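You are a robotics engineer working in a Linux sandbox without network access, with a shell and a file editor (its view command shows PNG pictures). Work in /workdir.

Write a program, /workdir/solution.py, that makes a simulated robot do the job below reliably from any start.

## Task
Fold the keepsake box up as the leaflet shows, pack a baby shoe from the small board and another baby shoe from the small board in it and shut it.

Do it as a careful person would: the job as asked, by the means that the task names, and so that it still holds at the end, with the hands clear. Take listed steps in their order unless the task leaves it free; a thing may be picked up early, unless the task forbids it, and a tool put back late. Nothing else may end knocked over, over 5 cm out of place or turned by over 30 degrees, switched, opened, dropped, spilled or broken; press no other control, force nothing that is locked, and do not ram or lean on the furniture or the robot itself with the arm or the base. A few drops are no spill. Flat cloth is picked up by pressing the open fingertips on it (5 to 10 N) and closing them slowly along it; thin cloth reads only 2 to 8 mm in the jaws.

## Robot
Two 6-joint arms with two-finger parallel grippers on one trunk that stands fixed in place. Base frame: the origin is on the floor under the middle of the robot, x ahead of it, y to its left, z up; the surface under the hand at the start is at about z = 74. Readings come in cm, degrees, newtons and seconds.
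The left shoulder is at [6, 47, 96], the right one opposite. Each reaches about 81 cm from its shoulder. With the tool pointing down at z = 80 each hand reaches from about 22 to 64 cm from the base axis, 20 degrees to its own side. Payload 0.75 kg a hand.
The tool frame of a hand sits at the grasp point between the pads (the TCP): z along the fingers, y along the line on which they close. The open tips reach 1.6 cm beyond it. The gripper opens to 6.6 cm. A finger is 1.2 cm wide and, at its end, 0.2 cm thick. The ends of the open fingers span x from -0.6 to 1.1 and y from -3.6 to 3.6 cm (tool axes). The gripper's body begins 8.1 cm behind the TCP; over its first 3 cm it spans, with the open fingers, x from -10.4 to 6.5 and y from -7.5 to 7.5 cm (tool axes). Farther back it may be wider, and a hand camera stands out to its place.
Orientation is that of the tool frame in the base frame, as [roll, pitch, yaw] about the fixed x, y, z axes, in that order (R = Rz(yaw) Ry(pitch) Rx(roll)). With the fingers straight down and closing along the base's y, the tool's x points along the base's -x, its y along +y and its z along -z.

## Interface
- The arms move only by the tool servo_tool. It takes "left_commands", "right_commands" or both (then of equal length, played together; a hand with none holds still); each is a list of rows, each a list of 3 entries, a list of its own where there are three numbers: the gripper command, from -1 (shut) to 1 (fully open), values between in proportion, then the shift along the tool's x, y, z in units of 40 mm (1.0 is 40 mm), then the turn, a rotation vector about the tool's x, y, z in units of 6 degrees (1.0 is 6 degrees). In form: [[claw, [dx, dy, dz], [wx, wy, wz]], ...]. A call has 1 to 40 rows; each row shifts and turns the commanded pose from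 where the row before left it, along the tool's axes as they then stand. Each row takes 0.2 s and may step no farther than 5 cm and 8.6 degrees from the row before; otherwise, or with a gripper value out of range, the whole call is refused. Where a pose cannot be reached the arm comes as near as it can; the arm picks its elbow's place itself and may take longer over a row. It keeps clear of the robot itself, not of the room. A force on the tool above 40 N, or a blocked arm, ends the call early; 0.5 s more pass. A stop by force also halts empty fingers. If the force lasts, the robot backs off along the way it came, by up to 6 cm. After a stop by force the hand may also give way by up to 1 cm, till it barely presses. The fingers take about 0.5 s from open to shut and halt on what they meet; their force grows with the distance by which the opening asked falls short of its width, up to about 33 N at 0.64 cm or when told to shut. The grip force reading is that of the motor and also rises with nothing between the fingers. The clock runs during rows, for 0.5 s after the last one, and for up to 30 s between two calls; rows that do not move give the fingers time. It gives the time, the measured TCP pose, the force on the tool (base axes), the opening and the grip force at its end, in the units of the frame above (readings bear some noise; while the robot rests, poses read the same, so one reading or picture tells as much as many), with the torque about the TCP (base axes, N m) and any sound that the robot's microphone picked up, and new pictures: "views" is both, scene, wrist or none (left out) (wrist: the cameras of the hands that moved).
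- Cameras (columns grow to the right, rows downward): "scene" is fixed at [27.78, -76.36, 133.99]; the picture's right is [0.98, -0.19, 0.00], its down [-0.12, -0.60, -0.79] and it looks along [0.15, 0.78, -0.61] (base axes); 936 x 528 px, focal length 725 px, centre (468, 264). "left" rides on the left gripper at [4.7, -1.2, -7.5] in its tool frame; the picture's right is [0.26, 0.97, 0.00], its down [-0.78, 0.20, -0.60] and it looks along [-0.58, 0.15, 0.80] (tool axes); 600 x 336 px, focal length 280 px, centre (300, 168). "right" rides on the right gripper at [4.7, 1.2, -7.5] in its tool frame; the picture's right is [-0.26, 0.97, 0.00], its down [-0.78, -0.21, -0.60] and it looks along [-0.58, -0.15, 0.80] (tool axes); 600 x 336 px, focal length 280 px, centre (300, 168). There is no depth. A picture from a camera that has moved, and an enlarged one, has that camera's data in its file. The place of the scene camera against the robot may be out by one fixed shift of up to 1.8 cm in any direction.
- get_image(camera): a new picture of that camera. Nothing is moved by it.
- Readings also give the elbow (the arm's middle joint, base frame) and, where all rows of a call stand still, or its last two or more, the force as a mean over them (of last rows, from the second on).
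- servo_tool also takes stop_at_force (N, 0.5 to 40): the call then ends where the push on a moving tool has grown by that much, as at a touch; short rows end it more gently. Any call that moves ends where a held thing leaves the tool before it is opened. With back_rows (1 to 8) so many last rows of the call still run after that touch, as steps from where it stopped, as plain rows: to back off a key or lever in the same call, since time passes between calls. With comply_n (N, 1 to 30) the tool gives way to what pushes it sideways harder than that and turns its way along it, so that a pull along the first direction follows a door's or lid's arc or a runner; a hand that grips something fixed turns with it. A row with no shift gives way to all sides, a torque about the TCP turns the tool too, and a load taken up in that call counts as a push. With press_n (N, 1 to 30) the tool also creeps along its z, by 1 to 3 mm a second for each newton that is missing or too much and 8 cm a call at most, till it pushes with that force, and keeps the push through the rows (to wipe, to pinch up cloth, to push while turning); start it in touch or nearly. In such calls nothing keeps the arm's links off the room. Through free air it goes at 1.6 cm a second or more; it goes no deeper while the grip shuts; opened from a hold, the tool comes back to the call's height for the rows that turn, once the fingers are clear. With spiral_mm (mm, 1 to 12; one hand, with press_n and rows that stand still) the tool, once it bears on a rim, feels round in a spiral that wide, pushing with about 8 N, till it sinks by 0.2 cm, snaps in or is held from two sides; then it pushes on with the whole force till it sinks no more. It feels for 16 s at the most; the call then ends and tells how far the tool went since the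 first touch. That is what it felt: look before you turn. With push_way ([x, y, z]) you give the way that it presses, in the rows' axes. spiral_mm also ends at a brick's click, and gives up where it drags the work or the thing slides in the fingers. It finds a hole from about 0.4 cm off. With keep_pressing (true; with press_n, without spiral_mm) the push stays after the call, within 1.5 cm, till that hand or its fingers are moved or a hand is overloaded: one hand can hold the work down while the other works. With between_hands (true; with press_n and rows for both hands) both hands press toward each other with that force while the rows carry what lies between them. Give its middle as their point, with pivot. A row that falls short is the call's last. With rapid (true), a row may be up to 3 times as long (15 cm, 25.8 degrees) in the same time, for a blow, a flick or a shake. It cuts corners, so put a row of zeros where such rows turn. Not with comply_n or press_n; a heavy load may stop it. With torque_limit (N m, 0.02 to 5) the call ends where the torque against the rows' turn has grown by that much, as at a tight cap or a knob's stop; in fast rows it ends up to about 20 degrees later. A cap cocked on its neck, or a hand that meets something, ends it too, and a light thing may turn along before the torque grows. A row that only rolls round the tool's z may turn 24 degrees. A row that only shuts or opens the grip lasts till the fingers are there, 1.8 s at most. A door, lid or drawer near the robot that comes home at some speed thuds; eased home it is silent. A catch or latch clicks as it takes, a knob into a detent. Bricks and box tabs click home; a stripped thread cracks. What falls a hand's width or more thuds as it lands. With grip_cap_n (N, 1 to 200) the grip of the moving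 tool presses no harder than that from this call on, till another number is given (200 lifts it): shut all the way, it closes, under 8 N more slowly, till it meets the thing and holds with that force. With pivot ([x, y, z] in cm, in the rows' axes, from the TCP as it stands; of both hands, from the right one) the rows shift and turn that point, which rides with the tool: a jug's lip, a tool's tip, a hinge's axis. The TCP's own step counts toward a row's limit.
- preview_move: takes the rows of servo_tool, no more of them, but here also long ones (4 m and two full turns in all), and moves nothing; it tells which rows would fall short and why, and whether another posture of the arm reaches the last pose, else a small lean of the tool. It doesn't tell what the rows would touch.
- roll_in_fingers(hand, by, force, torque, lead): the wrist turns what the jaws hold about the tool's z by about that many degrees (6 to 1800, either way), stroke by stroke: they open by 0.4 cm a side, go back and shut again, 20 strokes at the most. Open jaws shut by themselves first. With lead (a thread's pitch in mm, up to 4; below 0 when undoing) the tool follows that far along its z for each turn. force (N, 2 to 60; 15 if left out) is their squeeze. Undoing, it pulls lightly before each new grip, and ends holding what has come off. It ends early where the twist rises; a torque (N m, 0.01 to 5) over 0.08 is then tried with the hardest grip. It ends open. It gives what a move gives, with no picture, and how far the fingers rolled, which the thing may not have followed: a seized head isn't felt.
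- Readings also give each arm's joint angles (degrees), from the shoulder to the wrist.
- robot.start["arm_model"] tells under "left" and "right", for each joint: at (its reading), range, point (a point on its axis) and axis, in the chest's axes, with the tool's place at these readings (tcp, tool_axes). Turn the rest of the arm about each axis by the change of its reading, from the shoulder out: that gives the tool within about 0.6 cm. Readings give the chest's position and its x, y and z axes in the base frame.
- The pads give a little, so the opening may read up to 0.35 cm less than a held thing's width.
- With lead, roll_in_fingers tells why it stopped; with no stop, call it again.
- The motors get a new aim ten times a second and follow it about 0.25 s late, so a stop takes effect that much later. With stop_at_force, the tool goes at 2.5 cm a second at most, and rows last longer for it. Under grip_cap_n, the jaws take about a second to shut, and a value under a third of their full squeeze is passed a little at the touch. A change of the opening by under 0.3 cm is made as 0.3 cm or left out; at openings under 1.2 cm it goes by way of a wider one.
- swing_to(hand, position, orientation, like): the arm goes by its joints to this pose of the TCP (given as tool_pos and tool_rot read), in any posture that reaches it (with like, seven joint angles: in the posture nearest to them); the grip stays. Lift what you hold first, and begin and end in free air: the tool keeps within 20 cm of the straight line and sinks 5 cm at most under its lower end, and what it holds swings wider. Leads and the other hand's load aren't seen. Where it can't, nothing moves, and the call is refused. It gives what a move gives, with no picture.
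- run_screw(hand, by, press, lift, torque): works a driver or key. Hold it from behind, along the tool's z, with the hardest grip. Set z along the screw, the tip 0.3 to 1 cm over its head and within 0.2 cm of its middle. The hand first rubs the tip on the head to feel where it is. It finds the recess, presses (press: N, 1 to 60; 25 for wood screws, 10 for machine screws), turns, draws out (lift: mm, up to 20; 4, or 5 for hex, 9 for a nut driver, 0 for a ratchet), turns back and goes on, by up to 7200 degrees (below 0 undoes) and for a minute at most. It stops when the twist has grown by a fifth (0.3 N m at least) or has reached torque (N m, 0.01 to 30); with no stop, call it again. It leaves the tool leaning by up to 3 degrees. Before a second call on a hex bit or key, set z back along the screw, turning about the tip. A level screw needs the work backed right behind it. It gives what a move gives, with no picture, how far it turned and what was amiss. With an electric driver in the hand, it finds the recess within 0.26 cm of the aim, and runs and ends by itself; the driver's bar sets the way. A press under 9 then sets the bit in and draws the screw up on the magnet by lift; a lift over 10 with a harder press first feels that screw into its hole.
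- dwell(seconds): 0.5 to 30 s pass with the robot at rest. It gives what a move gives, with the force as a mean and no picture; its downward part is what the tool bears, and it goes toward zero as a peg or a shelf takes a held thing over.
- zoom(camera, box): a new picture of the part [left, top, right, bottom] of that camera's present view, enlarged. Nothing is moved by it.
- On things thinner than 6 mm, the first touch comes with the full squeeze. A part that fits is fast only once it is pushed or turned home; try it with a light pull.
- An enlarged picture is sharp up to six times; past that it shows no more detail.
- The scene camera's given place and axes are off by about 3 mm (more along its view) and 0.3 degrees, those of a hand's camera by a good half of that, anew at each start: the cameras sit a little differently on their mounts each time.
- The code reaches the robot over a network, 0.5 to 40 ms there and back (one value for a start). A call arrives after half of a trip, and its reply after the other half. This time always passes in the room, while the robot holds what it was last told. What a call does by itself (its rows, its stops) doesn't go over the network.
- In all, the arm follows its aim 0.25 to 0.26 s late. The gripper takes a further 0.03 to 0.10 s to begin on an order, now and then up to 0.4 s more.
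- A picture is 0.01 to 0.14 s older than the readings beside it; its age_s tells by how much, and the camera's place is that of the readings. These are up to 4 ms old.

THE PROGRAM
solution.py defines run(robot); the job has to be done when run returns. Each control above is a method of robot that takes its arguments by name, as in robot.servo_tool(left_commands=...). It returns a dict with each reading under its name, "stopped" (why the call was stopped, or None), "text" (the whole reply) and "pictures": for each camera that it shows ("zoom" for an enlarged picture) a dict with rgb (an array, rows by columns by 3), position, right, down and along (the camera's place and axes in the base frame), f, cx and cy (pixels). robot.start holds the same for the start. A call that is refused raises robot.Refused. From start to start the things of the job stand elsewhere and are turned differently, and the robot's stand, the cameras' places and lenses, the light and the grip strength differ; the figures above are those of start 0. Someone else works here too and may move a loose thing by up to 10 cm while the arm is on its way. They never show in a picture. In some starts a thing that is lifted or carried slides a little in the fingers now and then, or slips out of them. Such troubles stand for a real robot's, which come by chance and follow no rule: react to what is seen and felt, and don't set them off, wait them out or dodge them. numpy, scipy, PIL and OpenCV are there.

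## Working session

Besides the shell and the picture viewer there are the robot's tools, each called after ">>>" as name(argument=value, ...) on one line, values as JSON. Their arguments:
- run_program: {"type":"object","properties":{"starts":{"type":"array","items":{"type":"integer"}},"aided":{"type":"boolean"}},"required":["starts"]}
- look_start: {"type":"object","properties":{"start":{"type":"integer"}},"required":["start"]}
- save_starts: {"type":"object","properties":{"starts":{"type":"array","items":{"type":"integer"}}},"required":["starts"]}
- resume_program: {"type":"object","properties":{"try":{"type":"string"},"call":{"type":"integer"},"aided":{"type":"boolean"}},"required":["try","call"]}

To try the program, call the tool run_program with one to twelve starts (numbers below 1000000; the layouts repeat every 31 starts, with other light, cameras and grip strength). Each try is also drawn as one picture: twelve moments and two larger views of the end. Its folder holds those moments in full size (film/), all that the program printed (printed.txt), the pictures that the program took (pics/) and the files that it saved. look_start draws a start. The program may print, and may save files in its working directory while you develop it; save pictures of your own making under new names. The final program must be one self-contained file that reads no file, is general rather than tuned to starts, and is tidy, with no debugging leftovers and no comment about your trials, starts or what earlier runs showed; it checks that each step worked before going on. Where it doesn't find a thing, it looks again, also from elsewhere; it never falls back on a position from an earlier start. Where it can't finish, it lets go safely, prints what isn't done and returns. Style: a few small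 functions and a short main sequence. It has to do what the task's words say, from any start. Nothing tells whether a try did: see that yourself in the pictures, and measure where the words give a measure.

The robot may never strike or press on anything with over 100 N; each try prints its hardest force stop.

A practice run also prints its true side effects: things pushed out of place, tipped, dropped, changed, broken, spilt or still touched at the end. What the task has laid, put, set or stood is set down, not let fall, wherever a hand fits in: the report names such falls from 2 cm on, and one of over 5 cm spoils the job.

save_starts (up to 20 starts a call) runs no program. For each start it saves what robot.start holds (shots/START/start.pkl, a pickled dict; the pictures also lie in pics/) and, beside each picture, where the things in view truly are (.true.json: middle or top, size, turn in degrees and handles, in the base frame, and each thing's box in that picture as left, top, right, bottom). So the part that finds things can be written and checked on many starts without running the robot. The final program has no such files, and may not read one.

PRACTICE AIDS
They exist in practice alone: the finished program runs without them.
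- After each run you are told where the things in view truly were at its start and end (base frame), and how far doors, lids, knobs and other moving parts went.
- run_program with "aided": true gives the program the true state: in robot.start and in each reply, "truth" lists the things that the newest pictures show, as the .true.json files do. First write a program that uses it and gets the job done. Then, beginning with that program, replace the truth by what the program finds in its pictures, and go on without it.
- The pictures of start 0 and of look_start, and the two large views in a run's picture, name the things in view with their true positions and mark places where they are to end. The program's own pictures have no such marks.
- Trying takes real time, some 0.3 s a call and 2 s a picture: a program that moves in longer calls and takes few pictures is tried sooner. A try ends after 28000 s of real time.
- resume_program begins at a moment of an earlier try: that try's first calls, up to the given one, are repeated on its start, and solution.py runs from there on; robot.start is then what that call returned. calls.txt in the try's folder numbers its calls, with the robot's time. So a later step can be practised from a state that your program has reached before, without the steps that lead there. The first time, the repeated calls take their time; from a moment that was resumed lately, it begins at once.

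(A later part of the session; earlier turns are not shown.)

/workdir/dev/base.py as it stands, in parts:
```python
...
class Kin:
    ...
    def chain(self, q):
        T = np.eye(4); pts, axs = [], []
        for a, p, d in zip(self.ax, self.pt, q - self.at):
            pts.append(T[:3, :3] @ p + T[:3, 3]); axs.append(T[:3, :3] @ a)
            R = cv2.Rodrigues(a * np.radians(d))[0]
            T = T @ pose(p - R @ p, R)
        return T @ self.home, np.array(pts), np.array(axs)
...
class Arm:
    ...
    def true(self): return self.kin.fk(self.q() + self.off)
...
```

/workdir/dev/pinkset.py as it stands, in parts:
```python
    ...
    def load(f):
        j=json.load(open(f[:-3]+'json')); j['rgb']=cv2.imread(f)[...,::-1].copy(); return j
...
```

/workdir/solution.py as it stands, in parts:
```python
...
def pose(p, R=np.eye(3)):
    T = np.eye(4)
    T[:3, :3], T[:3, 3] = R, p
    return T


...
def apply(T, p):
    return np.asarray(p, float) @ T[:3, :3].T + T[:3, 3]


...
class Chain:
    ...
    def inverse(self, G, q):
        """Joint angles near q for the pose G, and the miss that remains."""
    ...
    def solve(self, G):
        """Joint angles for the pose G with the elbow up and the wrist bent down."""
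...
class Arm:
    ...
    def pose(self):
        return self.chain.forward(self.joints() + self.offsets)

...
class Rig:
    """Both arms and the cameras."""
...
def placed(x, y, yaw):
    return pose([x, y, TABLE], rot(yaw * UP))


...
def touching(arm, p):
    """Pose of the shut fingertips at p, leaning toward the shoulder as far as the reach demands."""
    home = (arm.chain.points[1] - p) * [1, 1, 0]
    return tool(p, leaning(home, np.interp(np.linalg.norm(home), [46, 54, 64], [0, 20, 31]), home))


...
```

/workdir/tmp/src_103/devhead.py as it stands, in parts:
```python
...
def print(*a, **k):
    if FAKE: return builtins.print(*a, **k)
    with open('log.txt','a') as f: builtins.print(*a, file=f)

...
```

```bash
cd /workdir && sed -n 133,280p solution.py && sed -n 675,850p solution.py && sed -n 1155,1178p solution.py
```

```text
class Arm:
    """Queues the rows of one arm, with allowance for its joint offsets, friction and give."""

    def __init__(self, rig, side):
        self.rig, self.side = rig, side
        self.sign = 1 if side == 'left' else -1
        self.chain = Chain(rig.start, side)
        self.offsets, self.mount = np.zeros((2, 6))
        self.gains = np.ones(3)     # of the camera's red, green and blue
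        self.width = self.reading('grip_width')
        self.free = True
        self.reset()

    def reset(self):
        self.way, self.bend, self.load, self.lead = np.zeros(6), np.zeros(6), np.zeros(3), np.zeros(3)
        self.aim, self.wanted, self.rows = self.joints(), None, []

    def reading(self, name):
        return self.rig.last[f'{self.side}_{name}']

    def joints(self):
        """Joint readings, refined by the finer reading of the TCP."""
        q = np.array(self.reading('joint angles'))[JOINTS]
        T, J = self.chain.jacobian(q)
        J, error = J[:3], self.reading('tool_pos') - T[:3, 3]
        return q + np.degrees(J.T @ np.linalg.solve(J @ J.T + 10 * np.eye(3), error))

    def pose(self):
        return self.chain.forward(self.joints() + self.offsets)

    def goal(self):
        return self.chain.forward(self.aim + self.offsets)

    def command(self):
        lag = LAG + [0, .008 * self.aim[1], 0, 0, 0, 0]
        return self.chain.forward(self.aim + self.bend + lag * self.way)

    def row(self, q, load, width):
        T, J = self.chain.jacobian(q)
        bend = GIVE * (J.T @ np.r_[load, np.cross(T[:3, :3] @ TIP, load)]) / 100
        before, q = self.command(), q - self.offsets
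        self.way = np.clip(self.way + (q + bend - self.aim - self.bend) / .06, -1, 1)
        self.aim, self.bend, self.load, self.width = q, bend, load, width
        after = self.command()
        count = int(np.max(np.divide(gap(before, after), [4.8, 8.4]))) + 1
        for i in range(count):
            D = np.linalg.inv(blend(before, after, i / count)) @ blend(before, after, (i + 1) / count)
            self.rows.append([min(1., 2 * width / OPEN - 1), (D[:3, 3] / 4).tolist(), (rotvec(D[:3, :3]) / 6).tolist()])

    def to(self, G, load=None, width=None, step=2.5, turn=5, rows=1):
        """Queue a straight move; load is the force that the fingertips exert at its end."""
        A, load0, width0 = self.goal(), self.load, self.width
        load = load0 if load is None else load * np.ones(3)
        width = width0 if width is None else width
        distance, angle = gap(A, G)
        count = max(rows, int(max(distance / step, angle / turn, np.linalg.norm(load - load0) / 4)) + 1)
        for s in np.arange(1, count + 1) / count:
            q, miss = self.chain.inverse(blend(A, G, s), self.aim + self.offsets)
            if miss > .5:
                raise Failure(f'the {self.side} hand cannot reach {np.round(G[:3, 3])}')
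            self.row(q, load0 + s * (load - load0), width0 + s * (width - width0))
        return self

    def shift(self, by, **how):
        return self.to(pose(by) @ self.goal(), **how)

    def stay(self, **how):
        return self.to(self.goal(), **how)

    def swing(self, G, width=None):
        """Queue a move by the joints through free air."""
        q0, (q1, miss) = self.aim + self.offsets, self.chain.solve(G)
        if miss > .5:
            raise Failure(f'the {self.side} hand cannot reach {np.round(G[:3, 3])}')
        path = np.linspace(q0, q1, 21)
        poses = [self.chain.forward(q) for q in path]
        steps = np.array([gap(a, b) for a, b in zip(poses, poses[1:])]) / [3.2, 6]
        cost = np.r_[0, np.cumsum(np.maximum(steps.max(1), np.abs(q1 - q0).max() / 160 + 1e-6))]
        for c in np.linspace(0, cost[-1], int(cost[-1]) + 2)[1:]:
            s = np.interp(c, cost, np.linspace(0, 1, 21))
            self.row(q0 + s * (q1 - q0), np.zeros(3), self.width if width is None else width)
        return self

    def follow(self, G, axes=np.eye(3), **how):
        """Queue a move to G against a load; what is missing along the given axes is made up in the next moves."""
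        self.free, self.wanted = False, (G, axes)
        return self.to(pose(self.lead) @ G, **how)

    def settle(self):
        """Take note of where the last move has ended."""
        if self.wanted:
            (G, axes), self.wanted = self.wanted, None
            miss = apply(G, TIP) - apply(self.pose(), TIP)
            self.lead = np.clip((self.lead + .7 * miss) @ np.transpose(axes), -1.2, 1.2) @ axes
        elif self.free and not self.load.any():
            self.aim = self.joints()

    def go(self, **options):
        return self.rig.go(**options)


class Rig:
    """Both arms and the cameras."""

    def __init__(self, robot):
        self.robot = robot
        self.start = self.last = robot.start
        self.clicks = 0
        self.left, self.right = self.arms = Arm(self, 'left'), Arm(self, 'right')

    def go(self, **options):
        """Play the queued rows of both arms together; False if they ended because a held thing left the jaws."""
        moving = [arm for arm in self.arms if arm.rows]
        count = max(len(arm.rows) for arm in moving)
        rows = {}
        for arm in moving:
            still = [arm.rows[-1][0], [0, 0, 0], [0, 0, 0]]
            rows[f'{arm.side}_commands'], arm.rows = arm.rows + [still] * (count - len(arm.rows)), []
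        for i in range(0, count, 40):
            self.heed(self.robot.servo_tool(**{key: r[i:i + 40] for key, r in rows.items()}, **options))
            trouble = self.last['stopped'] or 'would meet' in self.last['text'] and 'an arm was in the way'
            if trouble:
                for arm in moving:
                    arm.reset()
                if 'left the tool' in trouble:
                    return False
                raise Failure(f'a move was stopped: {trouble}')
        for arm in moving:
            arm.settle()
        return True

    def heed(self, reply):
        self.last = reply
        self.clicks += reply['text'].count('click')

    def wait(self, seconds):
        self.heed(self.robot.dwell(seconds=seconds))

    def picture(self, camera):
        return self.robot.get_image(camera=camera)['pictures'][camera]


# ---------------------------------------------------------------- the box
# Flat blank, base in the middle: x leads to the far side wall, y to the front wall.

CARD = 0.3


# ---------------------------------------------------------------- basic moves

def between(stages):
    """The moves that lead through a table of stages, whose last column counts them."""
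    return [row[:-1] for a, b in zip(stages, stages[1:]) for row in np.linspace(a, b, b[-1] + 1)[1:]]


def hover(arm, G, width, height=8):
    """Queue a move to a place above the pose G."""
    return arm.swing(pose(height * UP) @ G, width)


def approach(rig, box, arm, target, width, height=8):
    """Hover over the pose that target() gives, and give that pose as it is after a last look."""
    hover(arm, target(), width, height).go()
    if all(each.free for each in rig.arms):
        confirm(rig, box)
    return target()


def withdraw(arm, height=8):
    """Queue a move off the work, straight up."""
    arm.shift(apply(arm.pose(), TIP) - apply(arm.goal(), TIP), load=0)
    arm.free, arm.lead = True, np.zeros(3)
    return arm.shift(height * UP, step=1.5)


def let_go(rig):
    """Drop the moves that are queued; the hands that are at work ease off and open."""
    for arm in rig.arms:
        arm.reset()
    for arm in rig.arms:
        if not arm.free:
            with suppress(Failure):
                arm.shift(UP, width=max(arm.width, 3), rows=4).go()


def part_hands(rig):
    """Lift the hands, one at a time, away from the work, the trunk and each other."""
    let_go(rig)
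    for arm in rig.arms:
        with suppress(Failure):
            rise = np.clip(TABLE + 21 - arm.pose()[2, 3], 0, 8)
            withdraw(arm, rise).shift([np.clip(32 - arm.pose()[0, 3], 0, 4), 4 * arm.sign, rise]).go()
        arm.reset()


def stand_back(rig, box, *names):
    """Take both hands off the work and look at it, if need be from several places."""
    for aside in (0, 5 * UP + 4 * X, 5 * UP - 4 * X, 0):
        try:
            for arm in rig.arms:
                park(arm if arm.free else withdraw(arm), box, aside)
            rig.go()
            return look(rig, box, *names)
        except Failure:
            part_hands(rig)
            search(box, hand_views(rig), [box.place + [x, y, 0] for x in (-10, 0, 10) for y in (-10, 0, 10)])
    raise Failure('the box was not found again')


def press(arm, G, force):
    """Queue a gentle landing at the pose G that ends with the given push."""
    arm.free = False
    arm.to(pose(1.5 * UP) @ G, load=0, step=2).to(pose(.1 * UP) @ G, step=.5)
    return arm.stay(load=-force * UP, rows=3)


def touching(arm, p):
    """Pose of the shut fingertips at p, leaning toward the shoulder as far as the reach demands."""
    home = (arm.chain.points[1] - p) * [1, 1, 0]
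    return tool(p, leaning(home, np.interp(np.linalg.norm(home), [46, 54, 64], [0, 20, 31]), home))


def hold(rig, box, arm, spot, lean=None, force=13):
    """Press the shut fingertips on a spot of the flat card; with a lean, they leave room for the other hand."""
    def target():
        B = box.frame()
        p, side = apply(B, [*spot, CARD]), arm.sign * B[:3, 1]
        return touching(arm, p) if lean is None else tool(p, leaning(side, lean, -side))
    press(arm, approach(rig, box, arm, target, 0), force).go()


def at_front(box, p, lean, offset=0):
    """Pose of the left hand that reaches the point p from the front of the box."""
    outward = box.frame()[:3, 1]
    return tool(p, leaning(outward, lean, -outward), offset)


def hold_wall(rig, box, lean, force):
    """Press the left hand's fingertips on top of the doubled front wall."""
    G = approach(rig, box, rig.left, lambda: at_front(box, apply(box.frame(), [0, 7.4, 6]), lean), 0)
    press(rig.left, G, force).go()


def drag(rig, box, place):
    """Slide the flat box to a place under the fingertips of both hands."""
    halfway = placed(*(box.place + place) / 2)
    for arm, v in zip(rig.arms, (11, -19)):
        hold(rig, box, arm, (np.clip(36 - apply(halfway, v * Y)[0], -4, 4), v), force=15)
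    spots = [apply(np.linalg.inv(box.frame()) @ arm.pose(), TIP) for arm in rig.arms]
    start, change = box.place, place - box.place
    count = int(max(np.linalg.norm(change[:2]) / 3, abs(change[2]) / 8)) + 1
    pulls = np.zeros((2, 3))
    for share in np.arange(1, count + 6) / count:
        box.place = start + min(share, 1) * change
        goals = apply(box.frame(), spots)
        for arm, p, pull in zip(rig.arms, goals, pulls):
            arm.to(touching(arm, p), load=pull - 15 * UP, rows=4)
        rig.go()
        misses = (goals - [apply(arm.pose(), TIP) for arm in rig.arms]) * [1, 1, 0]
        if share >= 1 and np.abs(misses).max() < .3:
            break
        pulls = np.clip(pulls + 3.5 * misses, -12, 12)


def carry(rig, box, place):
    """Take a side wall, between the places of the shoes, with the hand that reaches it best, and slide the box."""
    def strain(choice):
        arm, grip = choice
        ends = [placed(*end) @ grip for end in (box.place, place)]
        return max(q[1] + 100 * miss + 30 * max(0, 28 - G[0, 3]) for G in ends for q, miss in [arm.chain.solve(G)])

    walls = [crease(name)[0] for name in ('far wall', 'near wall') if box.angles[name] > 70]
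    arm, grip = min(((arm, tool(wall + [0, -.8, 3.4], leaning(arm.sign * Y, 24, -arm.sign * Y)))
                     for arm in rig.arms for wall in walls), key=strain)
    if strain((arm, grip)) > 52 and np.linalg.norm(place[:2] - box.place[:2]) > 8:
        return carry(rig, box, (box.place + place) / 2)
    G = approach(rig, box, arm, lambda: box.frame() @ grip, 3.5, 6)
    arm.to(G, step=1.5).go()
    arm.free = False
    arm.to(G, width=0, rows=6)
    box.place = place
    arm.to(box.frame() @ grip, step=2, turn=3).stay(rows=2).go()
    arm.stay(width=3.5, rows=4).go()


def move_box(rig, box, place, slack=1):
    """Bring the box to the place (x, y, yaw) at which the next step is within reach."""
    for count in range(7):
        if np.all(np.abs(box.place - place) < np.array([.8, 1.2, 3.5]) * (slack + count / 6)):
            return
        (carry if box.angles['far wall'] > 70 else drag)(rig, box, np.array(place, float))
        stand_back(rig, box)
    raise Failure('the box does not slide into place')


def insist(rig, box, action, done, what, tries=8):
    """Repeat an action until the pictures show that it has worked."""
    for count in range(tries):
        try:
            action(count)
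        except Failure:
            let_go(rig)
        if done():
            return
    raise Failure(what)


# ---------------------------------------------------------------- folding

# Stages of raising a panel: its angle; tilt, roll and yaw of the hand; push toward the crease; how far
# the fingertip is in from the edge and along it; and the number of moves.
WALK_UNDER = [(0, 4, 0, 11, 8, 0, 0, 0), (.6, 4, 0, 11, 8, 0, 0, 1), (1.15, 4, 24, 11, 8, 0, 0, 5),
              (1.15, 10, 24, -9, 8, 0, 0, 2), (1.15, 10, 4, -9, 8, 0, 0, 4), (1.15, 10, 4, 11, 8, 0, 0, 2),
              (1.15, 14, 24, 11, 8, 0, 0, 4), (2.6, 14, 24, 0, 8, 0, 0, 2)]
LIFT = [(21, 17, 18, 0, 6, 0, 0, 4), (35, 17, 18, 0, 5, 0, 0, 2)]
SWING_UP = LIFT + [(55, 15, 20, 0, 2, .4, 0, 2), (90, 3, 24, 0, 0, 1, 1.2, 3)]
FLAP_UP = LIFT + [(55, 19, 14, 0, 2, .4, 0, 2), (95, 22, 8, 0, 0, 1, 0, 3)]
CURL_UP = [(15, 22, 16, 0, 5, 0, 0, 3), (40, 38, 12, 0, 2, .5, 0, 4),
           (100, 25, 8, 0, 0, 1, -4, 7), (178, 25, 0, 0, 0, 1, -4.5, 8)]
NARROWING = {'flap': ([50, 110], [OPEN, 3]), 'inner': ([110, 165], [OPEN, 4])}     # angles, and the opening at each
FRONT = ('front', 'top', 'inner')
LOCKED = {'front': 90, 'top': 81, 'inner': 99, 'far wall': 90, 'near wall': 90,
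          'far front ear': 90, 'near front ear': 90}

def fold_box(rig, box):
    """Fold the sides, the ears, the front and the edges of the lid, in the leaflet's order."""
    stand_back(rig, box)
    for side in ('far', 'near'):
        fold_wall(rig, box, side)
    for side, end in (('near', 'back'), ('near', 'front'), ('far', 'front'), ('far', 'back')):
        fold_ear(rig, box, side, end)
    fold_front(rig, box)
    for name in ('far wing', 'near wing', 'flap'):
        fold_lid_edge(rig, box, name)
    stand_back(rig, box, 'far back ear', 'near back ear')
    for side in ('far', 'near'):
        if box.angles[f'{side} back ear'] < 88.5:      # an ear that stands out would jam the back wall
            fold_ear(rig, box, side, 'back')


# ---------------------------------------------------------------- the shoes

PACKING_PLACE = [33, 5, 6]
SLOTS = {-3.6, 2.}      # where the shoes lie across the box
SHOE_MIDDLE = TABLE + 2.3
SHOE_LENGTH = 11.1
LOOKOUTS = [(36, 26, -X), (47, 30, -X), (38, 34, Y), (34, 14, -X), (30, 40, -X), (44, 14, Y), (36, 26, -X)]
```

```bash
cd /workdir && ls runs | tail -30; d=$(ls -d runs/*104*154* runs/104*/*154* 2>/dev/null | head -1); echo $d; cat $d/printed.txt | head -20; sed -n 1,110p $d/calls.txt | cut -c1-220
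```

```text
100_start127
101_start127
102_start127
103_start135
103_start136
103_start137
103_start138
103_start139
103_start140
103_start141
103_start142
103_start143
103_start144
103_start146
103_start158
104_start138
104_start140
104_start147
104_start148
104_start149
104_start150
104_start151
104_start152
104_start153
104_start154
104_start155
104_start156
105_start137
105_start138
105_start154
runs/104_start154
Not done: fold the box, pack the shoes, shut the box (the far wall is not up).
1 3.8 s servo_tool
2 4.9 s dwell
3 4.9 s get_image
4 5.0 s get_image
5 6.7 s servo_tool
6 7.8 s dwell
7 7.8 s get_image
8 7.9 s get_image
9 11.7 s servo_tool
10 12.7 s dwell
11 12.7 s get_image
12 12.8 s get_image
13 15.2 s servo_tool
14 16.2 s dwell
15 16.2 s get_image
16 16.3 s get_image
17 18.8 s servo_tool
18 19.9 s dwell
19 19.9 s get_image
20 19.9 s get_image
21 28.1 s servo_tool
22 29.1 s dwell
23 29.2 s get_image
24 29.2 s get_image
25 31.5 s servo_tool
26 32.6 s dwell
27 32.6 s get_image
28 32.6 s get_image
29 35.6 s servo_tool
30 37.7 s servo_tool
31 40.5 s servo_tool
32 41.9 s servo_tool
33 43.2 s servo_tool
34 44.0 s servo_tool
35 47.0 s servo_tool
36 49.8 s servo_tool
37 50.8 s dwell
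38 50.8 s get_image
39 50.9 s get_image
40 53.4 s servo_tool
41 54.4 s dwell
42 54.5 s get_image
43 54.5 s get_image
44 57.1 s servo_tool
45 58.2 s dwell
46 58.2 s get_image
47 58.2 s get_image
48 61.2 s servo_tool
49 63.5 s servo_tool
50 65.3 s servo_tool
51 66.7 s servo_tool
52 68.0 s servo_tool
53 71.6 s servo_tool
54 72.6 s dwell
55 72.7 s get_image
56 72.7 s get_image
57 75.4 s servo_tool
58 76.4 s dwell
59 76.4 s get_image
60 76.5 s get_image
61 79.7 s servo_tool
62 81.9 s servo_tool
63 83.8 s servo_tool
64 85.2 s servo_tool
65 86.5 s servo_tool
66 90.3 s servo_tool
67 91.4 s dwell
68 91.4 s get_image
69 91.5 s get_image
70 94.1 s servo_tool
71 95.1 s dwell
72 95.2 s get_image
73 95.2 s get_image
74 98.1 s servo_tool
75 100.3 s servo_tool
76 102.2 s servo_tool
77 103.6 s servo_tool
78 105.0 s servo_tool
79 108.7 s servo_tool
80 109.7 s dwell
81 109.7 s get_image
82 109.8 s get_image
83 112.4 s servo_tool
84 113.5 s dwell
85 113.5 s get_image
86 113.5 s get_image
87 116.5 s servo_tool
88 118.4 s servo_tool
89 120.4 s servo_tool
90 121.8 s servo_tool
91 123.1 s servo_tool
92 126.7 s servo_tool
93 127.7 s dwell
94 127.8 s get_image
95 127.8 s get_image
96 130.5 s servo_tool
97 131.6 s dwell
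98 131.6 s get_image
99 131.6 s get_image
100 134.6 s servo_tool
101 136.5 s servo_tool
102 138.5 s servo_tool
103 139.8 s servo_tool
104 141.2 s servo_tool
105 145.0 s servo_tool
106 146.0 s dwell
107 146.1 s get_image
108 146.1 s get_image
109 148.7 s servo_tool
110 149.8 s dwell
```

```bash
cd /workdir && sed -n 88,131p solution.py; sed -n 953,973p solution.py; ls runs/104_start154 runs/105_start154; cat runs/105_start154/printed.txt | head -30; ls shots | tr '\n' ' '; sed -n 1,40p dev/smoke.py
```

```text
class Chain:
    """Kinematics of one arm."""

    def __init__(self, start, side):
        model, chest = start['arm_model'][side], np.array(start['chest position'])
        self.at = np.array(model['at'])[JOINTS]
        self.limits = np.array(model['range'])[JOINTS].T
        self.points = np.array(model['point'])[JOINTS] + chest
        self.axes = np.array([unit(model['axis'][i]) for i in JOINTS])
        axes = Rotation.from_matrix(np.transpose(model['tool_axes'])).as_matrix()
        self.home = pose(model['tcp'] + chest, axes)

    def jacobian(self, q):
        T, points, axes = np.eye(4), [], []
        for point, axis, angle in zip(self.points, self.axes, q - self.at):
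            points.append(apply(T, point))
            axes.append(T[:3, :3] @ axis)
            T = T @ about(point, axis * angle)
        T = T @ self.home
        return T, np.vstack([np.cross(axes, T[:3, 3] - points).T, np.transpose(axes)])

    def forward(self, q):
        return self.jacobian(q)[0]

    def inverse(self, G, q):
        """Joint angles near q for the pose G, and the miss that remains."""
        for _ in range(40):
            T, J = self.jacobian(q)
            error = np.r_[G[:3, 3] - T[:3, 3], 20 * cv2.Rodrigues(G[:3, :3] @ T[:3, :3].T)[0].ravel()]
            if np.abs(error).max() < 2e-3:
                break
            J[3:] *= 20
            step = np.degrees(np.linalg.solve(J.T @ J + .3 * np.eye(6), J.T @ error))
            q = np.clip(q + step * min(1, 25 / np.abs(step).max()), *self.limits)
        return q, np.abs(error).max()

    def solve(self, G):
        """Joint angles for the pose G with the elbow up and the wrist bent down."""
        out = G[:3, 3] - 20 * G[:3, 2] - self.points[1]
        waist = self.axes[0][2] * np.degrees(np.arctan2(out[1], out[0]))
        spin = rotvec(frame(G[:3, 2], -out * [1, 1, 0] - 30 * UP).T @ G[:3, :3])[2]
        tries = [self.inverse(G, np.array([waist, 25, 80, 0, 60, np.clip(s * spin, -170, 170)])) for s in (1, -1)]
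        return min(tries, key=lambda t: (t[1] > .05, t[0][4] < 0, abs(t[0][3])))

def fold_wall(rig, box, side):
    """Raise a side wall, and bend it so far over that it springs back to upright."""
    left, right = rig.arms
    name = f'{side} wall'
    arm, other, place, spot = {'far': (right, left, [35, -9, 0], (0, 1.5)),
                               'near': (left, right, [40.5, -8.2, -12], (1, -2))}[side]

    def action(count):
        move_box(rig, box, place)
        hold(rig, box, other, spot, 30)
        confirm(rig, box)
        peak = 153 + 6 * (box.angles[name] > 60)
        raise_panel(box, arm, name, arm.sign * Y, 2, SWING_UP + [(peak, 6, 26, 0, 0, 1, 2, 7)])
        box.angles.update({ear: -18 for ear in EARS if ear.startswith(side)})

    def done():
        stand_back(rig, box, name)
        return box.angles[name] > 83

    insist(rig, box, action, done, f'the {name} is not up')

runs/104_start154:
calls.txt
film
film.png
pics
printed.txt
solution.py

runs/105_start154:
calls.txt
film
film.png
log.txt
look0024.pkl
look0028.pkl
look0040.pkl
look0044.pkl
look0057.pkl
pics
printed.txt
solution.py
0 1 10 11 12 13 14 15 16 17 18 19 2 20 21 22 23 24 25 26 27 28 29 3 30 4 5 500 501 502 503 504 505 506 507 508 509 510 511 512 513 514 515 516 517 518 519 520 521 522 523 524 525 526 527 528 529 530 531 532 533 534 535 536 537 538 539 540 541 542 543 544 545 546 547 548 549 550 551 552 553 554 555 556 557 558 559 560 561 562 563 564 565 566 567 568 569 570 571 572 573 574 575 576 577 578 579 6 7 8 9 # whole program offline: kinematic robot, pictures drawn from the program's own belief
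import sys,os,json,glob; sys.path.insert(0,'/workdir/dev')
from fake import *
import cv2
S.FAKE=2
class Smoke(Fake):
    def __init__(s,n):
        Fake.__init__(s,n); P=pickle.load(open(f'/workdir/shots/{n}/start.pkl','rb')); s.cam={}
        for a in s.ch:
            c=P['pictures'][a]; s.cam[a]=np.linalg.inv(s.T[a])@S.pose(c['position'],np.column_stack([c['right'],c['down'],c['along']]))
        T=json.load(open(glob.glob(f'/workdir/shots/{n}/pics/*scene.true.json')[0])); T=T if isinstance(T,list) else T.get('things',T)
        s.shoes=[S.pose(t['centre'],S.rot((t['yaw']+90)*S.UP)) for t in T if t['name']=='baby shoe']; s.held=None
    def servo_tool(s,**k):
        r=Fake.servo_tool(s,**k); T=s.T['left']
        if s.held: s.shoes[s.held[0]]=T@s.held[1]
        if s.w['left']>3.7: s.held=None
        elif not s.held and s.w['left']<.5:
            for i,P in enumerate(s.shoes):
                if np.linalg.norm(P[:3,3]-S.apply(T,S.TIP))<2: s.held=(i,np.linalg.inv(T)@P)
        return s.reply()
    def reply(s):
        r=Fake.reply(s)
        if getattr(s,'held',None): r['left_grip_width']=3.65
        return r
    def get_image(s,camera):
        r=s.reply(); C=s.ch[camera].forward(np.delete(r[camera+'_joint angles'],2))@s.cam[camera]; im=np.zeros((336,600,3),np.uint8)+np.uint8([190,160,110])
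        def poly(P,c):
            L=(P-C[:3,3])@C[:3,:3]; cv2.fillPoly(im,[np.round(8*(280*L[:,:2]/np.maximum(L[:,2:],1)+[299.5,167.5])).astype(np.int32)],c,16,3)
        for n,F in S.RIG[1].frames().items():
            for d in (0,.3): poly(S.apply(F,S.OUTLINES[n]+d*S.UP),(30,120,120))
        for P in s.shoes: poly(S.apply(P,[(5*np.cos(a),2.2*np.sin(a),0) for a in np.arange(0,6.28,.2)]),(220,160,175))
        return dict(r,pictures={camera:dict(rgb=im,position=C[:3,3],right=C[:3,0],down=C[:3,1],along=C[:3,2],f=280,cx=300,cy=168)})
if __name__=='__main__':
    os.makedirs('/workdir/tmp/smoke',exist_ok=True); os.chdir('/workdir/tmp/smoke')
    f=Smoke(int(sys.argv[1]) if len(sys.argv)>1 else 0)
    with contextlib.redirect_stdout(io.StringIO()) as o, contextlib.redirect_stderr(io.StringIO()) as e: S.run(f)
    open('out.txt','w').write(o.getvalue()); open('warn.txt','w').write(e.getvalue())
    print('calls',f.n,'time',f.t); print(*[l[:150] for l in o.getvalue().split('\n') if any(w in l for w in('TROUBLE','STAGE','Not done'))],sep='\n')
```

```bash
cd /workdir && cat src/m5.py; grep -n "PLACE\|move_box(" solution.py
```

```text
def run(robot):
    rig, box = setup(robot)
    stand_back(rig, box)
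    for _ in range(2):
        try:
            move_box(rig, box, [35, -9, 0]); note('ARRIVED'); return
        except Failure as trouble:
            note('TROUBLE', trouble, rig.last['text'][:900])
            let_go(rig); stand_back(rig, box)
812:def move_box(rig, box, place, slack=1):
961:        move_box(rig, box, place)
1005:        move_box(rig, box, [38, -4.5, 0] if side == 'near' else [34.2, -16.6, 0])
1093:        move_box(rig, box, [35, -8.5, 0])
1140:        move_box(rig, box, place)
1173:PACKING_PLACE = [33, 5, 6]
1314:        move_box(rig, box, PACKING_PLACE, 3)
1319:        move_box(rig, box, PACKING_PLACE, 4)
1442:        move_box(rig, box, [35, -5, 0], 1 if box.angles['back'] < 12 else 4)
```

```bash
cd /workdir && cat runs/105_start154/log.txt | head -20 | cut -c1-400; cat > tmp/reach.py <<'E'
import sys,pickle,json,glob,importlib.util,numpy as np
spec=importlib.util.spec_from_file_location('S',sys.argv[1]); S=importlib.util.module_from_spec(spec); spec.loader.exec_module(S)
P=pickle.load(open('/workdir/shots/30/start.pkl','rb'))
class R: start=P
rig=S.Rig(R)
T=json.load(open(glob.glob('/workdir/shots/30/pics/*scene.true.json')[0])); T=T if isinstance(T,list) else T.get('things',T)
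for t in T: print({k:v for k,v in t.items() if k in('name','centre','yaw')})
place=np.array([35,-9,0.])
for yaw in (-42,-37,-30,-20,20,37):
  for x in (28,30,32,34,36,38,42):
    out=[]
    for y in (-16,-12,-8,-4,0,4):
        bp=np.array([x,y,yaw],float); halfway=S.placed(*(bp+place)/2); r=''
        for arm,v in zip(rig.arms,(11,-19)):
            u=np.clip(36-S.apply(halfway,v*S.Y)[0],-4,4); p=S.apply(S.placed(*bp),[u,v,S.CARD]); G=S.touching(arm,p)
            q,m=arm.chain.solve(S.pose(8*S.UP)@G)
            ms=[m]
            for h in (4,1.5,0):
                q,m=arm.chain.inverse(S.pose(h*S.UP)@G,q); ms.append(m)
            r+='.' if max(ms)<.5 else ('H' if ms[0]>.5 else 'P')
        out.append(r)
    print(yaw,x,*out)
E
python3 tmp/reach.py solution.py
```

```text
#20 calibrated 925 1.0 [ 33.9  -1.4 -37.8] [ 0.5  0.2 -0.5  0.2 -0.3  2.2] [-1.6 -0.2 -0.1  3.3  1.8  0.5]
#24 look stand_back [118, 187] [ 33.9  -1.5 -37.8] moved [-0.1 -0.1 -0.1] err [-0.3 -0.3 -0.8]
#28 look approach [26, 188] [ 33.8  -1.4 -37.8] moved [-0.   0.1  0. ] err [-0.4 -0.2 -0.8]
#32 drag [-1.  -0.8  0. ] [ 0.5 -0.7 -0. ] [ 4.1  1.1 17. ] [-3.1  4.1  8. ] [0. 0. 0.] [0. 0. 0.] [34.3, -1.5, -35.0]
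#33 drag [-1.3 -1.1  0. ] [ 0.6 -0.7  0. ] [ 4.8  6.9 17.1] [-6.2  2.7 17. ] [-3.4 -2.7  0. ] [ 1.7 -2.5  0. ] [34.6, -2.6, -30.0]
#34 drag [-0.2 -0.2  0. ] [ 0.2 -0.1  0. ] [ 6.8  7.2 14.9] [-6.9  0.6 20.3] [-8.1 -6.6  0. ] [ 3.9 -5.   0. ] [34.6, -4.7, -21.0]
#35 drag [0.3 0.2 0. ] [0.2 0.1 0. ] [ 5.2  7.6 16.9] [-6.4  0.2 16.6] [-9.  -7.2  0. ] [ 4.6 -5.3  0. ] [34.4, -6.4, -13.0]
#36 drag [0.2 0.1 0. ] [ 0.1 -0.1  0. ] [ 5.8  7.6 15.3] [-8.   0.1 18.7] [-7.9 -6.3  0. ] [ 5.1 -5.   0. ] [34.7, -7.7, -6.0]
#40 look stand_back [182, 208] [34.4 -8.1 -5.9] moved [-0.6  0.9 -5.9] err [-0.2 -0.2 -0.9]
#44 look approach [35, 211] [34.4 -8.  -6. ] moved [ 0.1  0.1 -0.1] err [-0.2 -0.1 -1. ]
#48 drag [-0.7 -0.6  0. ] [ 1.7 -0.6  0. ] [-4.1 10.  22.6] [-15.1  -3.4  29.4] [0. 0. 0.] [0. 0. 0.] [35.0, -8.1, -4.0]
#49 drag [-0.7 -0.3 -0. ] [-0.2  0.2 -0. ] [ 0.9  6.3 17.3] [-3.4 -0.8  4.2] [-2.3 -2.3  0. ] [ 6.1 -2.1  0. ] [35.5, -8.5, -2.0]
#50 drag [-0.7 -0.2  0. ] [-0.4  0.3 -0. ] [ 2.9  7.4 20.6] [-1.5 -0.9  1.5] [-4.7 -3.2  0. ] [ 5.3 -1.4  0. ] [35.5, -8.6, -2.0]
#51 drag [-0.7 -0.2  0. ] [-0.3  0.3 -0. ] [ 6.6  6.7 20.3] [ 2.8 -1.4  7.5] [-7.1 -3.9  0. ] [ 4.  -0.5  0. ] [35.5, -8.6, -2.0]
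#52 drag [-0.6 -0.2  0. ] [-0.3  0.3 -0. ] [ 9.8  8.3 23.7] [ 2.6 -1.7  9.8] [-9.4 -4.6  0. ] [2.9 0.5 0. ] [35.5, -8.6, -1.0]
#53 drag [-0.6 -0.1  0. ] [-0.2  0.3 -0. ] [ 9.8  8.  21.7] [ 2.5 -3.7 13.1] [-11.6  -5.3   0. ] [1.7 1.4 0. ] [35.4, -8.7, -1.0]
#57 look stand_back [201, 214] [34.6 -9.4 -0.8] moved [-0.4 -0.4 -0.8] err [-0.2 -0.3 -0.8]
#57 ARRIVED
{'name': 'keepsake box', 'centre': [34.2, -1.2, 74.1], 'yaw': 143.0}
{'name': 'baby shoe', 'centre': [32.8, 28.3, 76.2], 'yaw': -93.0}
{'name': 'keepsake box inside', 'yaw': 143.0}
{'name': 'baby shoe', 'centre': [46.8, 28.1, 76.2], 'yaw': -88.0}
{'name': 'small board', 'centre': [39.8, 28.3, 74.2], 'yaw': -91.0}
{'name': 'keepsake box back wall', 'centre': [27.6, -10.0, 74.1]}
{'name': 'keepsake box right side', 'centre': [25.4, 5.3, 74.1]}
{'name': 'keepsake box right back ear', 'centre': [19.0, -3.3, 74.1]}
{'name': 'keepsake box right front ear', 'centre': [31.9, 13.9, 74.1]}
{'name': 'keepsake box left side', 'centre': [42.9, -7.8, 74.1]}
{'name': 'keepsake box front wall', 'centre': [40.7, 7.5, 74.1]}
{'name': 'keepsake box inner wall', 'centre': [44.4, 12.4, 74.1]}
{'name': 'keepsake box left back ear', 'centre': [36.4, -16.4, 74.1]}
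{'name': 'keepsake box lid', 'centre': [21.4, -18.3, 74.1]}
{'name': 'keepsake box wall top', 'centre': [42.6, 10.0, 74.1]}
{'name': 'keepsake box left front ear', 'centre': [49.3, 0.8, 74.1]}
-42 28 .. .. .. .. .. ..
-42 30 .. .. .. .. .. ..
-42 32 .. .. .. .. .. ..
-42 34 .. .. .. .. .. ..
-42 36 .. .. .. .. .. ..
-42 38 .. .. .. .. .. ..
-42 42 .. .. .. .. .. ..
-37 28 .. .. .. .. .. ..
-37 30 .. .. .. .. .. ..
-37 32 .. .. .. .. .. ..
-37 34 .. .. .. .. .. ..
-37 36 .. .. .. .. .. ..
-37 38 .. .. .. .. .. ..
-37 42 .. .. .. .. .. ..
-30 28 .. .. .. .. .. ..
-30 30 .. .. .. .. .. ..
-30 32 .. .. .. .. .. ..
-30 34 .. .. .. .. .. ..
-30 36 .. .. .. .. .. ..
-30 38 .. .. .. .. .. ..
-30 42 .. .. .. .. .. ..
-20 28 .. .. .. .. .. ..
-20 30 .. .. .. .. .. ..
-20 32 .. .. .. .. .. ..
-20 34 .. .. .. .. .. ..
-20 36 .. .. .. .. .. ..
-20 38 .. .. .. .. .. ..
-20 42 .. .. .. .. .. ..
20 28 .. .. .. .. .. ..
20 30 .. .. .. .. .. ..
20 32 .. .. .. .. .. ..
20 34 .. .. .. .. .. ..
20 36 .. .. .. .. .. ..
20 38 .. .. .. .. .. ..
20 42 .. .. .. .. .. ..
37 28 .. .. .. .. .. ..
37 30 .. .. .. .. .. ..
37 32 .. .. .. .. .. ..
37 34 .. .. .. .. .. ..
37 36 .. .. .. .. .. ..
37 38 .. .. .. .. .. ..
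37 42 .. .. .. .. .. ..
```

```bash
cd /workdir && printf 'def run(robot):\n    print(robot.start.get("stopped"))\n    print(robot.start.get("text"))\n' > solution.py
```

```text
(no output)
```

>>> resume_program(try="104_start154", call=50)

```text
start 154: the program ran to its end; ended at 65 s after 0 calls; force stops 0; side effects: keepsake front is still touched; picture: runs/106_start154/film.png
truly, at the start (base frame, cm): keepsake box middle [34.2, -1.2, 74.1], turned 143.0 degrees; baby shoe middle [32.8, 28.3, 76.2], turned -93.0 degrees; keepsake box inside top [34.1, -1.4, 74.3], turned 143.0 degrees; baby shoe middle [46.8, 28.1, 76.2], turned -88.0 degrees; keepsake box back wall middle [27.6, -10.0, 74.1], turned to -0.0 degrees (shut 90.0, open 0.0); small board middle [39.8, 28.3, 74.2], turned -91.0 degrees; keepsake box right side middle [25.4, 5.3, 74.1], turned to -0.0 degrees (shut 90.0, open 0.0); keepsake box right back ear middle [19.0, -3.3, 74.1], turned to 0.0 degrees (shut 90.0, open 0.0); keepsake box left side middle [42.9, -7.8, 74.1], turned to -0.0 degrees (shut 90.0, open 0.0); keepsake box left back ear middle [36.4, -16.4, 74.1], turned to 0.0 degrees (shut 90.0, open 0.0); keepsake box front wall middle [40.7, 7.5, 74.1], turned to -0.0 degrees (shut 90.0, open 0.0); keepsake box lid middle [21.4, -18.3, 74.1], turned to -0.0 degrees (shut 90.0, open 0.0); keepsake box right front ear middle [31.9, 13.9, 74.1], turned to -0.0 degrees (shut 90.0, open 0.0); keepsake box right lid wing middle [13.3, -12.7, 74.1], turned to 0.0 degrees (shut 90.0, open 0.0); keepsake box wall top middle [42.6, 10.0, 74.1], turned to -0.0 degrees (shut 90.0, open 0.0); keepsake box left front ear middle [49.3, 0.8, 74.1], turned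 to -0.0 degrees (shut 90.0, open 0.0)
truly, at the end (base frame, cm): keepsake box middle [33.1, -0.6, 74.1], turned 142.0 degrees; baby shoe middle [32.8, 28.3, 76.2], turned -93.0 degrees; keepsake box inside top [33.0, -0.8, 74.3], turned 142.0 degrees; baby shoe middle [46.8, 28.1, 76.2], turned -88.0 degrees; keepsake box front wall middle [39.9, 7.9, 74.1], turned to -0.0 degrees (shut 90.0, open 0.0); keepsake box wall top middle [41.8, 10.4, 74.1], turned to 0.3 degrees (shut 90.0, open 0.0); keepsake box lid middle [19.9, -17.4, 74.2], turned to -0.0 degrees (shut 90.0, open 0.0); keepsake box inner wall middle [43.6, 12.8, 74.2], turned to 0.0 degrees (shut 90.0, open 0.0); keepsake box left lid wing middle [27.4, -23.7, 74.2], turned to 0.4 degrees (shut 90.0, open 0.0); keepsake box back wall middle [26.3, -9.2, 74.2], turned to -0.0 degrees (shut 90.0, open 0.0); keepsake box right front ear middle [31.2, 14.6, 74.2], turned to 0.1 degrees (shut 90.0, open 0.0); keepsake box left back ear middle [35.0, -15.8, 74.2], turned to 0.1 degrees (shut 90.0, open 0.0); keepsake box left front ear middle [48.3, 1.1, 74.2], turned to 0.2 degrees (shut 90.0, open 0.0); keepsake box lid flap middle [13.7, -25.2, 74.2], turned to 0.1 degrees (shut 90.0, open 0.0); keepsake box right lid wing middle [11.9, -11.5, 74.2], turned to 0.3 degrees (shut 90.0, open 0.0); keepsake box right side middle [24.5, 6.1, 74.2], turned to 0.1 degrees (shut 90.0, open 0.0)
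truly, parts that move: keepsake box back wall turns from 90 (shut) to 0 (open) degrees: -0 at the start, -0.2 to -0 on the way, -0 at the end; keepsake box right side turns from 90 (shut) to 0 (open) degrees: -0 at the start, -0 to 0.1 on the way, 0.1 at the end; keepsake box right back ear turns from 90 (shut) to 0 (open) degrees: 0 at the start, 0 to 0.1 on the way, 0.1 at the end; keepsake box left side turns from 90 (shut) to 0 (open) degrees: -0 at the start, -0 to 0.1 on the way, 0.1 at the end; keepsake box left back ear turns from 90 (shut) to 0 (open) degrees: 0 at the start, 0 to 0.1 on the way, 0.1 at the end; keepsake box front wall turns from 90 (shut) to 0 (open) degrees: -0 at the start, -0 to -0 on the way, -0 at the end; keepsake box lid turns from 90 (shut) to 0 (open) degrees: -0 at the start, -0 to 0.2 on the way, -0 at the end; keepsake box right front ear turns from 90 (shut) to 0 (open) degrees: -0 at the start, -0 to 0.2 on the way, 0.1 at the end
None
t: 65.3
left_tool_pos: [38.65, 9.33, 75.89]
left_tool_rot: [179.5, 9.8, 128.9]
left_ft_force: [-0.1, 0.1, 17.1]
left_wrist_torque: [-0.03, 0.02, 0.03]
left_grip_width: 0.0
left_grasp_force: 21.9
left_joint angles: [49.1, 39.8, 0.0, 91.1, -0.3, 39.3, -1.8]
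left_elbow: [21.58, 28.98, 115.21]
right_tool_pos: [23.74, -17.09, 76.5]
right_tool_rot: [-178.1, 1.6, -117.1]
right_ft_force: [0.5, -0.4, 1.1]
right_wrist_torque: [-0.02, 0.0, 0.01]
right_grip_width: 0.0
right_grasp_force: 25.0
right_joint angles: [60.4, 23.2, 0.0, 122.5, -3.4, 32.7, 0.4]
right_elbow: [14.51, -32.01, 121.18]
right hand out of reach, approached as far as the arm can: row 6 (row 6: the arm would meet the robot's body; short by 0.3 cm and 0.0 degrees)
right joints allow a turn about the tool's z of: [40.0, -10.0]
chest position: [-0.0, 0.01, 96.0]
chest axes: [[1.0, 0.0, 0.0002], [0.0, 1.0, 0.0001], [-0.0002, -0.0001, 1.0]]
```

```bash
cd /workdir && cp tmp/final_104.py solution.py && cat $(ls -dt runs/* | head -1)/printed.txt
```

```text
None
t: 65.3
left_tool_pos: [38.65, 9.33, 75.89]
left_tool_rot: [179.5, 9.8, 128.9]
left_ft_force: [-0.1, 0.1, 17.1]
left_wrist_torque: [-0.03, 0.02, 0.03]
left_grip_width: 0.0
left_grasp_force: 21.9
left_joint angles: [49.1, 39.8, 0.0, 91.1, -0.3, 39.3, -1.8]
left_elbow: [21.58, 28.98, 115.21]
right_tool_pos: [23.74, -17.09, 76.5]
right_tool_rot: [-178.1, 1.6, -117.1]
right_ft_force: [0.5, -0.4, 1.1]
right_wrist_torque: [-0.02, 0.0, 0.01]
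right_grip_width: 0.0
right_grasp_force: 25.0
right_joint angles: [60.4, 23.2, 0.0, 122.5, -3.4, 32.7, 0.4]
right_elbow: [14.51, -32.01, 121.18]
right hand out of reach, approached as far as the arm can: row 6 (row 6: the arm would meet the robot's body; short by 0.3 cm and 0.0 degrees)
right joints allow a turn about the tool's z of: [40.0, -10.0]
chest position: [-0.0, 0.01, 96.0]
chest axes: [[1.0, 0.0, 0.0002], [0.0, 1.0, 0.0001], [-0.0002, -0.0001, 1.0]]
```

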